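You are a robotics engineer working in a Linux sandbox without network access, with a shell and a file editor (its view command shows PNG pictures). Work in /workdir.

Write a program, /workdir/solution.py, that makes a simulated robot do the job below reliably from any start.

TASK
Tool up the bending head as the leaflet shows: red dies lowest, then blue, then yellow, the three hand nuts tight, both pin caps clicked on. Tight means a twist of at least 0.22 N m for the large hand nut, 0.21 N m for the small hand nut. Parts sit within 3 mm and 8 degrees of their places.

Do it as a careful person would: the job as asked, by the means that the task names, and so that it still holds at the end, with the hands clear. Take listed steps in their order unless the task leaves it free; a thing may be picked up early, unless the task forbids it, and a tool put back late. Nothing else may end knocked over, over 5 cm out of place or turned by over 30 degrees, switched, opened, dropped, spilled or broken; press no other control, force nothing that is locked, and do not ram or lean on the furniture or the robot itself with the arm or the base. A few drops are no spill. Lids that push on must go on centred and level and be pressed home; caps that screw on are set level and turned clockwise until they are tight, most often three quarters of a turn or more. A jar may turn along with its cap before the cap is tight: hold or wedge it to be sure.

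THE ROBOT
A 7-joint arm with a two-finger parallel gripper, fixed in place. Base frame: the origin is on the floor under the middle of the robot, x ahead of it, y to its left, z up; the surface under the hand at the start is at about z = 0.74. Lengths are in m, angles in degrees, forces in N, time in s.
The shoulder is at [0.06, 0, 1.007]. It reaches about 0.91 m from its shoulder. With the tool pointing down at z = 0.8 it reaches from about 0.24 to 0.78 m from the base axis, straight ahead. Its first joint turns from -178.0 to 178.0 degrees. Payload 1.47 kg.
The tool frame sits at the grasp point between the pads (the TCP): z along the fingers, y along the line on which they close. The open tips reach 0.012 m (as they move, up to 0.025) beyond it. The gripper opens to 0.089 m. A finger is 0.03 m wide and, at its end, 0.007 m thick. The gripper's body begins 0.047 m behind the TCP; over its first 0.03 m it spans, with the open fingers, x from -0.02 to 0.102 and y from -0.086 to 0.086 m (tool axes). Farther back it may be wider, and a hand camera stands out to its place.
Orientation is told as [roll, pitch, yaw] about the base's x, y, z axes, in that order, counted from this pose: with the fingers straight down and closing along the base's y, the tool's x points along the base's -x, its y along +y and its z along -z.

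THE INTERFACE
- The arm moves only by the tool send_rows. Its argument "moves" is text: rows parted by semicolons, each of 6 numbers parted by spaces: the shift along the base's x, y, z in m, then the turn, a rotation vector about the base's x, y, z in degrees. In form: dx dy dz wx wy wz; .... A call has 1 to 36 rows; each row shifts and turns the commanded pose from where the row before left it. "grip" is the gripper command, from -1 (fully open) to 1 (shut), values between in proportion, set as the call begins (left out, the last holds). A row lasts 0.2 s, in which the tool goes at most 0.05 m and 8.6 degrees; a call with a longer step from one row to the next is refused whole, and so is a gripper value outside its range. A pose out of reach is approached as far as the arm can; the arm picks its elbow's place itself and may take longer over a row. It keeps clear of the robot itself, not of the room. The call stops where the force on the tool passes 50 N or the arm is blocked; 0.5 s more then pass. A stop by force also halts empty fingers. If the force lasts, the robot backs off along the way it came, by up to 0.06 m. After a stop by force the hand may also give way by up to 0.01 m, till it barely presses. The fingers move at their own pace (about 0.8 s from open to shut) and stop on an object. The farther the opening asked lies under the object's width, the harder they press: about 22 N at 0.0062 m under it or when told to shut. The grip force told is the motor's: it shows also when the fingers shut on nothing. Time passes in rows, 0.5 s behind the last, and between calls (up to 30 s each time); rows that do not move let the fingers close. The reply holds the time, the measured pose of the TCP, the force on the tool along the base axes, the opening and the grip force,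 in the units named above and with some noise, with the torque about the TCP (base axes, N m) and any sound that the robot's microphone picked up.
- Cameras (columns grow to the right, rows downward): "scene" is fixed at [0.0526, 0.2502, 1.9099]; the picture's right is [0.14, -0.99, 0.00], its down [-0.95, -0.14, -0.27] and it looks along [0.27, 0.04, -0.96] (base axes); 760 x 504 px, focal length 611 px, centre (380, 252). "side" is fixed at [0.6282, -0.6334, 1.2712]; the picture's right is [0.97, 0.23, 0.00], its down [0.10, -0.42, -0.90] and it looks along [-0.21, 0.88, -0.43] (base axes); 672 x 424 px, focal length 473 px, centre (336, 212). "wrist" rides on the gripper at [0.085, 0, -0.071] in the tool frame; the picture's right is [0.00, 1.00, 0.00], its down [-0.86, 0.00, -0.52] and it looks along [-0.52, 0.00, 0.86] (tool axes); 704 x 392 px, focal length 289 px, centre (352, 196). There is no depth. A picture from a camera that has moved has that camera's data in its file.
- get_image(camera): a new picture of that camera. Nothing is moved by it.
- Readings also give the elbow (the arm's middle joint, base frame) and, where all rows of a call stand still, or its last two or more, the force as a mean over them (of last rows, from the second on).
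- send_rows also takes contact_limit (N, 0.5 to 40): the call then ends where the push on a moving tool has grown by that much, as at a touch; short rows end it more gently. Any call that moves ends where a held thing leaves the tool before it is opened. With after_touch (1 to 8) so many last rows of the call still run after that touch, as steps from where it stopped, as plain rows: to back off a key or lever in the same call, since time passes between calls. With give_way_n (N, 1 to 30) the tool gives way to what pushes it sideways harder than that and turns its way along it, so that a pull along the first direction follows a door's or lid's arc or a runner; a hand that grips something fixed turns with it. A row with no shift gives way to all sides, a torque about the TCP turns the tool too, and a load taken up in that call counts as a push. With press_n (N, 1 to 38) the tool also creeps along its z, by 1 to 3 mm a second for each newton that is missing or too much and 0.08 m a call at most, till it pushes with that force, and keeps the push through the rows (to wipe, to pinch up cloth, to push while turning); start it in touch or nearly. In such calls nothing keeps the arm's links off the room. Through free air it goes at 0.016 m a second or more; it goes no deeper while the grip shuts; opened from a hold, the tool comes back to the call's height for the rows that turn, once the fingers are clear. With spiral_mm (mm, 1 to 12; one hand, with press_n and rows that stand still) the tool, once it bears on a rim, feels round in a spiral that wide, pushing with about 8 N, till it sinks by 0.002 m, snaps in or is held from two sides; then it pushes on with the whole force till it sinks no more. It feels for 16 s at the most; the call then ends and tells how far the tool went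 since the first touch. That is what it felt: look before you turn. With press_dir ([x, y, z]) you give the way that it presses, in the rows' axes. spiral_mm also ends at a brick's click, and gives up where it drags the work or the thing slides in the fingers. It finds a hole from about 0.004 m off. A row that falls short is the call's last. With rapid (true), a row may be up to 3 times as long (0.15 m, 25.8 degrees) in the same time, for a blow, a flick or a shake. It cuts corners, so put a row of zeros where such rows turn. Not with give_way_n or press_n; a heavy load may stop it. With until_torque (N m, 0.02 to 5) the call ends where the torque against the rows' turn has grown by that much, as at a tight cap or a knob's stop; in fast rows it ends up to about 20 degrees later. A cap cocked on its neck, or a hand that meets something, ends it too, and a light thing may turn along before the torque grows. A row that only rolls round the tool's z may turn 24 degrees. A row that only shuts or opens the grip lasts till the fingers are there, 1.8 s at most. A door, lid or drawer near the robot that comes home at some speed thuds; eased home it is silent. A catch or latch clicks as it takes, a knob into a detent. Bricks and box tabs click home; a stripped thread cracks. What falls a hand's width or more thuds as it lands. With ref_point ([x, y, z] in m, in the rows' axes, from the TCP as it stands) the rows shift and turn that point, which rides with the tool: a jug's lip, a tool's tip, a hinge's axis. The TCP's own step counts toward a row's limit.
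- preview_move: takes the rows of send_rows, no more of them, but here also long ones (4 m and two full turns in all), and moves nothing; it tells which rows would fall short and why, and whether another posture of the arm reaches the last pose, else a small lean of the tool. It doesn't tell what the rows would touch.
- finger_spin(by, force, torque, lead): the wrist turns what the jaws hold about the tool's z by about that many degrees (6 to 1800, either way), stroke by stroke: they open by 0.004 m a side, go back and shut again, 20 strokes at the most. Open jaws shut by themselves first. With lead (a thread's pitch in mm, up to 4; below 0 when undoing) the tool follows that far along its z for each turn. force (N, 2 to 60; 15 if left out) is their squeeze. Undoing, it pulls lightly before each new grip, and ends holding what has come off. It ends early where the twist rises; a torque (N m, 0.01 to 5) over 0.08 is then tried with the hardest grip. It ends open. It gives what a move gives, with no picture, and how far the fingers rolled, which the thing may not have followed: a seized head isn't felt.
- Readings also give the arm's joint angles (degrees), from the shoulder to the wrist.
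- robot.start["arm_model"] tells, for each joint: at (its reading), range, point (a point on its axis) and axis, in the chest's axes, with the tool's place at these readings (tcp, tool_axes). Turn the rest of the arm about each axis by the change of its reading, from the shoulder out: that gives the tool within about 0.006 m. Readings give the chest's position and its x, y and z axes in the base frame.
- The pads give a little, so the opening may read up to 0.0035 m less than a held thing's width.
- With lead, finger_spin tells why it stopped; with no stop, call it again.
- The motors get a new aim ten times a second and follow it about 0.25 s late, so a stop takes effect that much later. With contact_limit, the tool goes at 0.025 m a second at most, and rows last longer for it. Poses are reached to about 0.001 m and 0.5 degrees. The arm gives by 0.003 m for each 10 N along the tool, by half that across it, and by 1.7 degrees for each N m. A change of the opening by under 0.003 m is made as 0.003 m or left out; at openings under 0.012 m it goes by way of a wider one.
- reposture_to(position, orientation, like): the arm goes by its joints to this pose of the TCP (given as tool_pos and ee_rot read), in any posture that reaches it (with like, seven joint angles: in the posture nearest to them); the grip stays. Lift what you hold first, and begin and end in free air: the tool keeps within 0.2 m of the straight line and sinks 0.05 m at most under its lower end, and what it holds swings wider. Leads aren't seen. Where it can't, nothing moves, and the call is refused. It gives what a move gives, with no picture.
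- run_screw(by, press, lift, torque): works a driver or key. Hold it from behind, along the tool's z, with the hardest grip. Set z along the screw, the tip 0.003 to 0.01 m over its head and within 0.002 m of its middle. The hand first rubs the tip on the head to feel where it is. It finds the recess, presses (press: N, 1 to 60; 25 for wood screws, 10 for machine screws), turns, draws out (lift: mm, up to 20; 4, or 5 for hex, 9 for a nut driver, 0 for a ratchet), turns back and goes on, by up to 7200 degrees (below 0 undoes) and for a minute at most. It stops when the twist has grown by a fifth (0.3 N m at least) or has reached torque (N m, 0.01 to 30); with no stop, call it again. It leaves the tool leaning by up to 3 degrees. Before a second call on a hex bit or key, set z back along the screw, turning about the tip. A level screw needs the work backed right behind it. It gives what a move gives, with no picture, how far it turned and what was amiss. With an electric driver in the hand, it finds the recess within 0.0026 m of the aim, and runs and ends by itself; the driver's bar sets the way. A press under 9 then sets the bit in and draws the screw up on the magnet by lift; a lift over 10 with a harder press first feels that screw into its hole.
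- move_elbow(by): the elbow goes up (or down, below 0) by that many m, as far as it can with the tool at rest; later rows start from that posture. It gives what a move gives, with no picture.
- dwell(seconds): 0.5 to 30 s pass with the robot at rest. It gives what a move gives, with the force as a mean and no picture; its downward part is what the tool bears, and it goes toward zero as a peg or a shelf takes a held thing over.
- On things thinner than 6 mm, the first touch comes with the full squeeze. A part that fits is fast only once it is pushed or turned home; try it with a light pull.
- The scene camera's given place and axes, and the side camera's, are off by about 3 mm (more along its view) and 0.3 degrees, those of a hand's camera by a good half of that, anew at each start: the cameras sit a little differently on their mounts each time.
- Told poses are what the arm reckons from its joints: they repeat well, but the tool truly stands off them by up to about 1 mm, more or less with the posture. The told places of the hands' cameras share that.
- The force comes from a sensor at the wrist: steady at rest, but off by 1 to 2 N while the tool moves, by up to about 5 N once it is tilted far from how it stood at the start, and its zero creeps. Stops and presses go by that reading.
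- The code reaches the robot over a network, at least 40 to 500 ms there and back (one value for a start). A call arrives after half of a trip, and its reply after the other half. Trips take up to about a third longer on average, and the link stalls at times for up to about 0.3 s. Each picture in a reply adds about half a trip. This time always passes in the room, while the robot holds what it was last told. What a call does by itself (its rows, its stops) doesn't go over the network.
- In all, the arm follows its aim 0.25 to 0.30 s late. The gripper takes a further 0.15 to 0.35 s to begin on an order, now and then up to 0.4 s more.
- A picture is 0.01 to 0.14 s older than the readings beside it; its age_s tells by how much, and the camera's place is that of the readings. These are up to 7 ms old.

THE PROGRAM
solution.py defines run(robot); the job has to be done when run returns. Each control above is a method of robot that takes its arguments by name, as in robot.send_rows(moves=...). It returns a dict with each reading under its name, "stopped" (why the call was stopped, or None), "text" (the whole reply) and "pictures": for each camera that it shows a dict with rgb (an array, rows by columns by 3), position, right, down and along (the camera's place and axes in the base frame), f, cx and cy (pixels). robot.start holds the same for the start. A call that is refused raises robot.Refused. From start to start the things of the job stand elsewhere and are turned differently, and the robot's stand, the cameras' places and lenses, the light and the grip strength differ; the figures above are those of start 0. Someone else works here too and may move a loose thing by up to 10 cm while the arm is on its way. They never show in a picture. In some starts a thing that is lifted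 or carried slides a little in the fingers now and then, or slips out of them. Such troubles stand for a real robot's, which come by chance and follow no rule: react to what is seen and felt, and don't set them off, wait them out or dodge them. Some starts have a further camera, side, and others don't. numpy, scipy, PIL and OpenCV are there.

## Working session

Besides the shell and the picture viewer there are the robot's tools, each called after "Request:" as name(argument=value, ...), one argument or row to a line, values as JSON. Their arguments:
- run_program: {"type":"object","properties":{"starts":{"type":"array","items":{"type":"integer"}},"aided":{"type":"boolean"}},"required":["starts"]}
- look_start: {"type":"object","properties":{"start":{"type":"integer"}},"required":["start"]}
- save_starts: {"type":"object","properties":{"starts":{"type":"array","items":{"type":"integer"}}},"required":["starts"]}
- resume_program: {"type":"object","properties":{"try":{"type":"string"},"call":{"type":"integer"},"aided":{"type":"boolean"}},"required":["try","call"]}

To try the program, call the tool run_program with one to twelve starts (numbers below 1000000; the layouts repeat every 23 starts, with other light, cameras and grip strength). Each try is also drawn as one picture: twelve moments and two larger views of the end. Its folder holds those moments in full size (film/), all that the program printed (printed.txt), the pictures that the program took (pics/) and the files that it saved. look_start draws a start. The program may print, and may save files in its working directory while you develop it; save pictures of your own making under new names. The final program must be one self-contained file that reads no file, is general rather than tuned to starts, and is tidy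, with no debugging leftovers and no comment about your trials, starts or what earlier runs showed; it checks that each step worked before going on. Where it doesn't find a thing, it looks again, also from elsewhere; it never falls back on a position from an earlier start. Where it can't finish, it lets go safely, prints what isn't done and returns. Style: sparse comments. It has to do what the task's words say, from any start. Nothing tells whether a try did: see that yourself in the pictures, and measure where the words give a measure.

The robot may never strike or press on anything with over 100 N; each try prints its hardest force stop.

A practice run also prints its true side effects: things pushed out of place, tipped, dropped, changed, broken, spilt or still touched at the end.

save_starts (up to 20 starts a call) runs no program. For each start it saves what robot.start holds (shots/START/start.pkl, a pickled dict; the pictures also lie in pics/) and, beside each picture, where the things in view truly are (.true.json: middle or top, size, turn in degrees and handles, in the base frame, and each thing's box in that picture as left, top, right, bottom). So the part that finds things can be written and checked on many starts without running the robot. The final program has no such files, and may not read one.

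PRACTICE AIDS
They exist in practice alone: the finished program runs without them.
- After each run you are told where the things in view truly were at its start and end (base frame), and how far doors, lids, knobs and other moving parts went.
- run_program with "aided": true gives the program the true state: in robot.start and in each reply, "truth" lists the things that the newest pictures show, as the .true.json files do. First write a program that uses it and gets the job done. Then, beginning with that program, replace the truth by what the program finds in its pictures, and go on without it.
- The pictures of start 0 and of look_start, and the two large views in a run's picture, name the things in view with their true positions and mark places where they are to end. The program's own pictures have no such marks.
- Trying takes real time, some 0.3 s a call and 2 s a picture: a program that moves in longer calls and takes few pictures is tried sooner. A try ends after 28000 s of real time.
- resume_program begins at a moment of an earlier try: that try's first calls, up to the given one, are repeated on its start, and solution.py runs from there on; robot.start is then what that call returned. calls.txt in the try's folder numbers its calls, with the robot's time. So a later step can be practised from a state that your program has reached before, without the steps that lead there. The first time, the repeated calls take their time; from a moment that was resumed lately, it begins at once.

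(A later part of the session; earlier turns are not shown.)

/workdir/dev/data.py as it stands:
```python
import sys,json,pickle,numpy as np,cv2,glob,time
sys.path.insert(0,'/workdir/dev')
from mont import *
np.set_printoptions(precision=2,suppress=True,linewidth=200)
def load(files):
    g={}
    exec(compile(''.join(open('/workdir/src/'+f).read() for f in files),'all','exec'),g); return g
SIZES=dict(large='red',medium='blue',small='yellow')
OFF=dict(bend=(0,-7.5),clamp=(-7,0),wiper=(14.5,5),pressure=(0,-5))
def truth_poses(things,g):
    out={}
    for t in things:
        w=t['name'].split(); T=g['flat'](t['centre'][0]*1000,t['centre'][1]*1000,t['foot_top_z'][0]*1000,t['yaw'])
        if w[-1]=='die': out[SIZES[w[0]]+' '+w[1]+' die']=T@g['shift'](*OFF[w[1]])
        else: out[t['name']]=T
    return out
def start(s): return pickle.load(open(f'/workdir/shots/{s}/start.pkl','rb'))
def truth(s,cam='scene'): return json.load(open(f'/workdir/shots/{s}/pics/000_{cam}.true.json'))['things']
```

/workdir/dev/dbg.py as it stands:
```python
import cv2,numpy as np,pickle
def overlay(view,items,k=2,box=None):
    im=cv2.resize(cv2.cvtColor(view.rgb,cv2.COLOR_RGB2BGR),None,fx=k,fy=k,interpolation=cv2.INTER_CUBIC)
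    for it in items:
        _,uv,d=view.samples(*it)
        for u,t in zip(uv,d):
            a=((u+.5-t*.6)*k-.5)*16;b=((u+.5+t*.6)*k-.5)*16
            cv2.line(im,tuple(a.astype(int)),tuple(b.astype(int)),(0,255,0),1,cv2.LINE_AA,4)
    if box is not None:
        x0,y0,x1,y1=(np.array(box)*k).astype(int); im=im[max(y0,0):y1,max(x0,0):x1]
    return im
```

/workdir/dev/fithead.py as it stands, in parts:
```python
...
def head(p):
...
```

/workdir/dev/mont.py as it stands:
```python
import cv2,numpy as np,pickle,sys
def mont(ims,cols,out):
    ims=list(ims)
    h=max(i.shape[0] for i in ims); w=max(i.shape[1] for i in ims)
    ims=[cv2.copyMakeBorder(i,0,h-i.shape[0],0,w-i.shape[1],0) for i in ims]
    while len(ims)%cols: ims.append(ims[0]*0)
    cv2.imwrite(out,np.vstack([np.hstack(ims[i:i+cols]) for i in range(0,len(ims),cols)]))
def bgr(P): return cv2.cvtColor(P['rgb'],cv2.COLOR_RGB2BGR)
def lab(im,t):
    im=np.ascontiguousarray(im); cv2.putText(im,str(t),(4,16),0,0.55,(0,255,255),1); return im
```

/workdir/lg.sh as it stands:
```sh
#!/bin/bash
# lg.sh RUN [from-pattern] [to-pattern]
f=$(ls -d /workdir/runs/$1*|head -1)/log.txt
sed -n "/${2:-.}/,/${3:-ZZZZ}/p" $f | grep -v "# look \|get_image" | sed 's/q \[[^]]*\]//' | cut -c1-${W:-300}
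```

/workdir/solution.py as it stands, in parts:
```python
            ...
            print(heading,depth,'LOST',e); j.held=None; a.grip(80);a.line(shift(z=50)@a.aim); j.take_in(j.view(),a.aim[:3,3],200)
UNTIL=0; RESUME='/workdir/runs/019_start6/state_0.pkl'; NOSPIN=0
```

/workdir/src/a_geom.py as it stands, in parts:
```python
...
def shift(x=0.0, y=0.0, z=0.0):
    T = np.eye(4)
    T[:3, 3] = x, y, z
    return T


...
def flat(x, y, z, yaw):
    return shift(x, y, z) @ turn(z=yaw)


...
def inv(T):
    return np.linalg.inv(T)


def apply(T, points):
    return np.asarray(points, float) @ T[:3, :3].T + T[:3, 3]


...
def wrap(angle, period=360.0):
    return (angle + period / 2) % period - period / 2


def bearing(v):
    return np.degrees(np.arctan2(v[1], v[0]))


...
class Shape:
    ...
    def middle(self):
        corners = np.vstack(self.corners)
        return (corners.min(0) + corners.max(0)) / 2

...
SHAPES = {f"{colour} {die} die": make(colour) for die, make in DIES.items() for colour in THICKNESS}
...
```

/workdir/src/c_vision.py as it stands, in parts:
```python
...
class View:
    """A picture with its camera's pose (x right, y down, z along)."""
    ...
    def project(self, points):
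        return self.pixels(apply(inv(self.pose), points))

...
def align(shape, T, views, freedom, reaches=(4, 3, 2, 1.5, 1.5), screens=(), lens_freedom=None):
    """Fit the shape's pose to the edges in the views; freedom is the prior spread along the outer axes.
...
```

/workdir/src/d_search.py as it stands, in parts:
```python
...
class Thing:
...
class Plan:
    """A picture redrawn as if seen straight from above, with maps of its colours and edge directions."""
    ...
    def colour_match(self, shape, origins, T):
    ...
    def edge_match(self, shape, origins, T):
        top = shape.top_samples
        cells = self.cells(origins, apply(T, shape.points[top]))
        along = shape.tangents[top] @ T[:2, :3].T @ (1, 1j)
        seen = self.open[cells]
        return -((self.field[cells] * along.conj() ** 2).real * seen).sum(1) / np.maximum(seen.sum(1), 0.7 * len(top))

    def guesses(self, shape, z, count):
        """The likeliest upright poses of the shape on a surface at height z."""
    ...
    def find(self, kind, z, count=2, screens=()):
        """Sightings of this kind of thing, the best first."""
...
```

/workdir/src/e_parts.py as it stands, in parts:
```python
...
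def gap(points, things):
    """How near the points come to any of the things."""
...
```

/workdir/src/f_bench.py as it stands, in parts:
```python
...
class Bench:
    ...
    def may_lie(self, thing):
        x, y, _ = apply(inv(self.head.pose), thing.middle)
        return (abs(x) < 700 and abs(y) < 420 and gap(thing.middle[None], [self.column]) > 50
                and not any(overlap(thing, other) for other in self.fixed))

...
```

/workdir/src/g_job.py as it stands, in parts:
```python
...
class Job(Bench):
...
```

View /workdir/tmp/a.png

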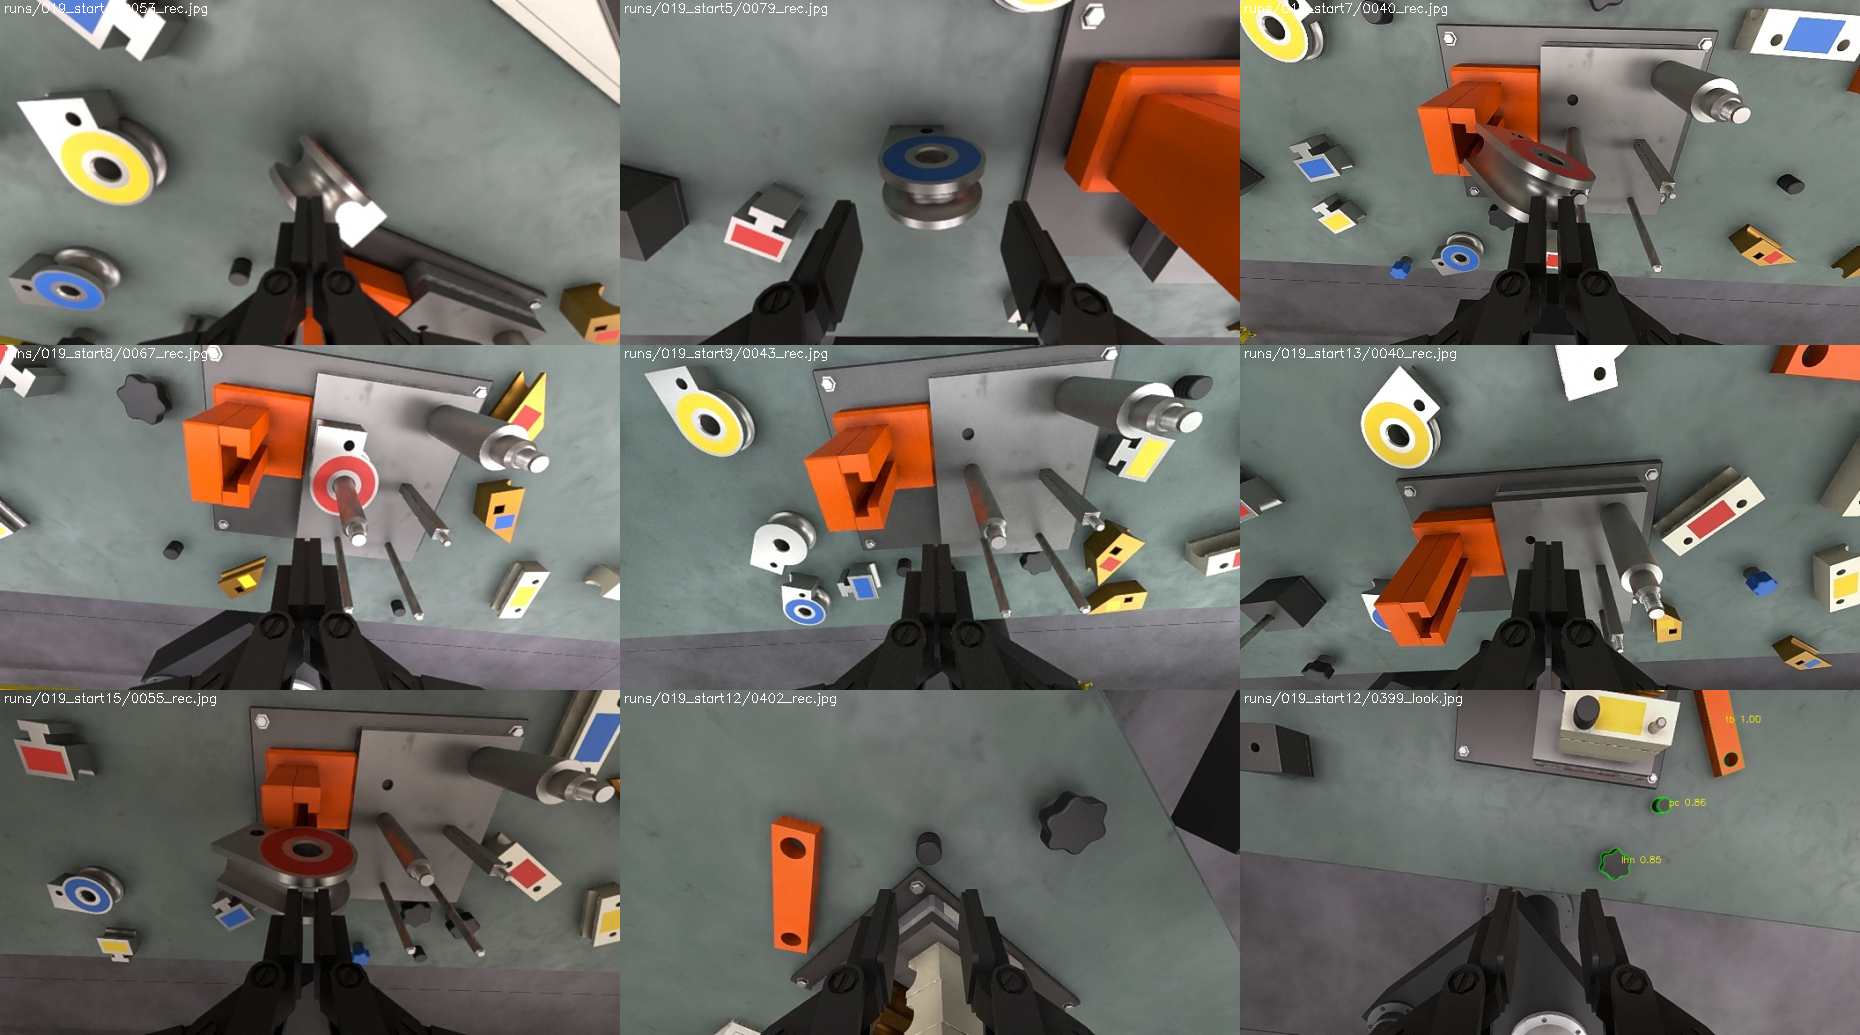

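```bash
cd /workdir && cat > dev/rep.py <<'E'
import sys,os; sys.path.insert(0,'/workdir/dev')
from data import *
from dbg import overlay
g=load(sorted(f for f in os.listdir('/workdir/src') if f.endswith('.py'))); globals().update(g)
def job(run,tag):
    d,a,st,n=pickle.load(open(f'/workdir/runs/{run}/state_{tag}.pkl','rb'))
    j=Job(type('R',(),dict(start=st))); j.arm.__dict__.update(a)
    dec=lambda v:Thing(*v[1:]) if isinstance(v,tuple) and v[0]=='T' else [dec(x) for x in v] if isinstance(v,list) else v
    j.__dict__.update({k:dec(v) for k,v in d.items()}); j.head=j.fixed[0]; return j
def pics(run):
    out={}
    for n,cam,png,pose,f,c,op,tool,held in pickle.load(open(f'/workdir/runs/{run}/pics.pkl','rb')):
        out[n]=(png,pose,f,c,op if cam=='wrist' else None,tool,held)
    return out
def mkview(p):
    png,pose,f,c,op=p[:5]
    return View(dict(rgb=cv2.imdecode(png,1),f=f,cx=c[0]+.5,cy=c[1]+.5,position=pose[:3,3]/1000,right=pose[:3,0],down=pose[:3,1],along=pose[:3,2]),op)
def ab(t): return ''.join(w[0] for w in t.kind.split())
E
cat > tmp/t.py <<'E'
import sys; sys.path.insert(0,'/workdir/dev')
from rep import *
j=job('019_start12','r402'); P=pics('019_start12'); print(list(P)[-6:])
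for n in list(P)[-3:]:
    v=mkview(P[n]); c=apply(j.head.pose,(130,-125,25)); pl=Plan(v,c,200)
    for t in pl.find('pin cap',j.table,5,j.fixed+j.fitted):
        print(n,apply(inv(j.head.pose),t.middle),round(t.score,2),j.may_lie(t),gap(t.middle[None],[j.head]),pl.colour_match(t.shape,t.pose[None,:2,3],flat(0,0,j.table,0)),pl.edge_match(t.shape,t.pose[None,:2,3],flat(0,0,j.table,0)))
    print(pl.guesses(SHAPES['pin cap'],j.table,5).__len__())
cv2.imwrite('tmp/a.png',np.hstack([pl.colours['dark'],pl.colours['table']])*255)
E
python3 tmp/t.py; W=200 ./lg.sh 019_start12 "STATE 14" ZZ | head -12; grep "# look" runs/019_start12/log.txt | tail -3 | cut -c1-200
```

```text
[392, 395, 397, 399, 402, 403]
399 [ 133.25 -123.29    8.5 ] 0.86 True 19.993964253392548 [1.] [0.58]
399 [ 117.36 -124.7     8.5 ] 0.16 True 21.4015682248954 [0.88] [0.23]
399 [  -7.91 -266.18    8.5 ] 0.13 True 100.0 [1.] [0.24]
5
402 [ 137.37 -129.39    8.5 ] 0.33 True 26.094572371254372 [1.] [0.44]
402 [ 123.28 -101.23    8.5 ] 0.14 False 0.08028024043819926 [0.69] [0.28]
402 [ 104.14 -204.99    8.5 ] 0.12 True 100.0 [1.] [0.25]
402 [  38.73 -260.67    8.5 ] 0.05 True 100.0 [1.] [0.21]
5
403 [ 137.4  -129.35    8.5 ] 0.33 True 26.05291290719518 [1.] [0.44]
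403 [ 123.22 -101.26    8.5 ] 0.14 False 0.022739979851507997 [0.69] [0.27]
403 [ 104.18 -205.02    8.5 ] 0.1 True 100.0 [1.] [0.24]
403 [  38.7  -260.62    8.5 ] 0.06 True 100.0 [1.] [0.21]
5
   # STATE 14 call 344
   # grip pin cap [ 133. -124.    8.] (array([  32.,  394.,  771., -122.,    0.,    0.]), 0.0, True, 30) 0.4s
345 669.2 pick 1 {'grip': 0.32} [  12.  -124.5  215.6] F [0.5, -0.8, -0.2] M [0.11, 0.09, -0.02] w 30.0 0.0  
346 674.2 travel 21  [ 133.2 -124.5  100.9] F [0.4, -0.9, -0.1] M [0.13, 0.07, -0.01] w 30.0 0.1  
   # RECOVER the pin cap is not where it was
   # STATE r347 call 347
349 683.2 travel 36  [-309.4   53.1  235. ] F [1.0, -2.2, 0.5] M [0.27, 0.14, 0.1] w 30.0 0.1  
350 684.8 travel 5  [-344.3   48.5  234.7] F [0.9, -2.6, 0.4] M [0.3, 0.14, 0.09] w 30.0 0.1  
352 689.0 travel 14  [-332.5 -172.3  235. ] F [0.9, -2.4, 0.7] M [0.25, 0.13, 0.05] w 30.0 0.1  
354 694.3 travel 18  [   1.9 -207.   242.2] F [0.5, -1.9, -0.5] M [0.27, 0.07, 0.06] w 30.0 0.1  
   # grip pin cap [ 133. -123.    8.] (array([  32.,  395.,  771., -122.,    0.,    0.]), 0.0, True, 30) 0.4s
356 696.3 pick 1 {'grip': 0.32} [   1.9 -207.   242.1] F [0.5, -1.9, -0.5] M [0.27, 0.08, 0.05] w 30.0 0.0  
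   # look 0.8s [] known 4
   # look 0.8s [('tb', 1.0), ('lhn', 0.85), ('pc', 0.86)] known 5
   # look 0.4s [('tb', 1.0), ('lhn', 0.82)] known 4[ WARN:0@0.498] global loadsave.cpp:1063 imwrite_ Unsupported depth image for selected encoder is fallbacked to CV_8U.
```

```bash
cd /workdir && cat > tmp/t.py <<'E'
import sys; sys.path.insert(0,'/workdir/dev')
from rep import *
j=job('019_start12','r402'); P=pics('019_start12')
v=mkview(P[402]); c=apply(j.head.pose,(130,-125,25)); pl=Plan(v,c,200)
G=pl.guesses(SHAPES['pin cap'],j.table,5); print([apply(inv(j.head.pose),T[:3,3]) for T in G])
t=pl.find('pin cap',j.table,5)[0]; u=v.project(t.middle); box=np.r_[u-40,u+40]
T2=j.head.pose@shift(133.2,-123.3)
print(align(t.shape,T2,[v],(4,4,0,0,0,0),(3,2,1.5))[1],pl.edge_match(t.shape,T2[None,:2,3],flat(0,0,j.table,0)),pl.colour_match(t.shape,T2[None,:2,3],flat(0,0,j.table,0)))
ims=[overlay(v,[],6,box),overlay(v,[(t.shape,t.pose)],6,box),overlay(v,[(t.shape,T2)],6,box)]
cv2.imwrite('tmp/a.png',np.hstack(ims))
E
python3 tmp/t.py
```

```text
[array([ 137.66, -129.92,    0.  ]), array([ 51.19, -11.88,   0.  ]), array([123.27, -99.87,   0.  ]), array([ 104.14, -205.45,    0.  ]), array([  38.43, -259.79,    0.  ])]
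0.9078947368421053 [0.42] [1.]
```

View /workdir/tmp/a.png

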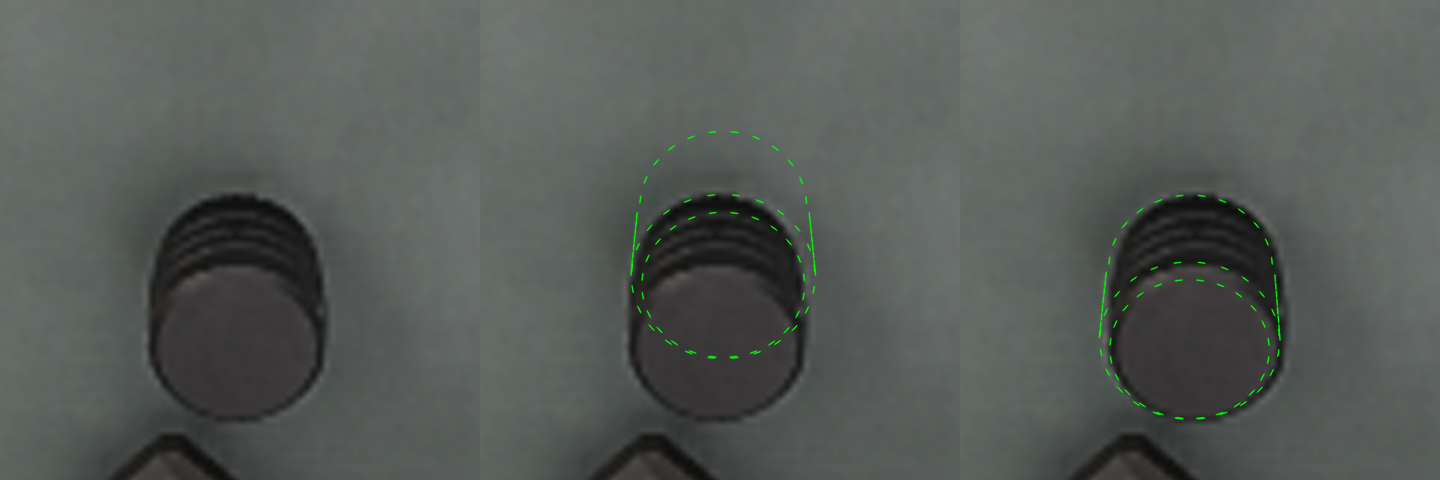

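```bash
cd /workdir && cat > tmp/t.py <<'E'
import sys; sys.path.insert(0,'/workdir/dev')
from rep import *
ims=[]
for kind in ['red clamp die','red wiper die','red pressure die','red bend die']:
    c=[]
    for run in ('019_start10','019_start14','019_start6','019_start11'):
        j=job(run,'0'); P=pics(run); t=[t for t in j.loose if t.kind==kind][0]
        k=[s.kind for s in j.steps].index(kind); last=pickle.load(open(f'runs/{run}/state_{k}.pkl','rb'))[3]
        for n,p in P.items():
            if p[4] is None or n>last+3 or n<20: continue
            e=apply(inv(t.pose),p[1][:3,3])-t.shape.middle; d=np.linalg.norm(e)
            u=apply(inv(p[1]),t.middle); px=u[:2]/u[2]*p[2]+p[3]
            if u[2]>0 and 50<px[0]<650 and 45<px[1]<250 and e[2]/d<.85: c.append((d,bearing(e),p,t))
    for b in (0,90,180,-90):
        cc=[x for x in c if abs(wrap(x[1]-b))<50]
        if not cc: ims.append(np.zeros((340,340,3),np.uint8)); continue
        d,bb,p,t=min(cc,key=lambda x:x[0]); v=mkview(p); u=v.project(t.middle); r=52*v.f/apply(inv(v.pose),t.middle)[2]
        M=np.array([[170/r,0,170-u[0]*170/r],[0,170/r,170-u[1]*170/r]]); im=cv2.warpAffine(v.rgb[:,:,::-1],M,(340,340),flags=cv2.INTER_CUBIC)
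        cv2.putText(im,'%d d%d'%(bb,d),(3,14),0,.5,(255,255,255),1); ims.append(im)
cv2.imwrite('tmp/a.png',np.vstack([np.hstack(ims[i:i+4]) for i in range(0,16,4)]))
E
python3 tmp/t.py
```

```text
(no output)
```

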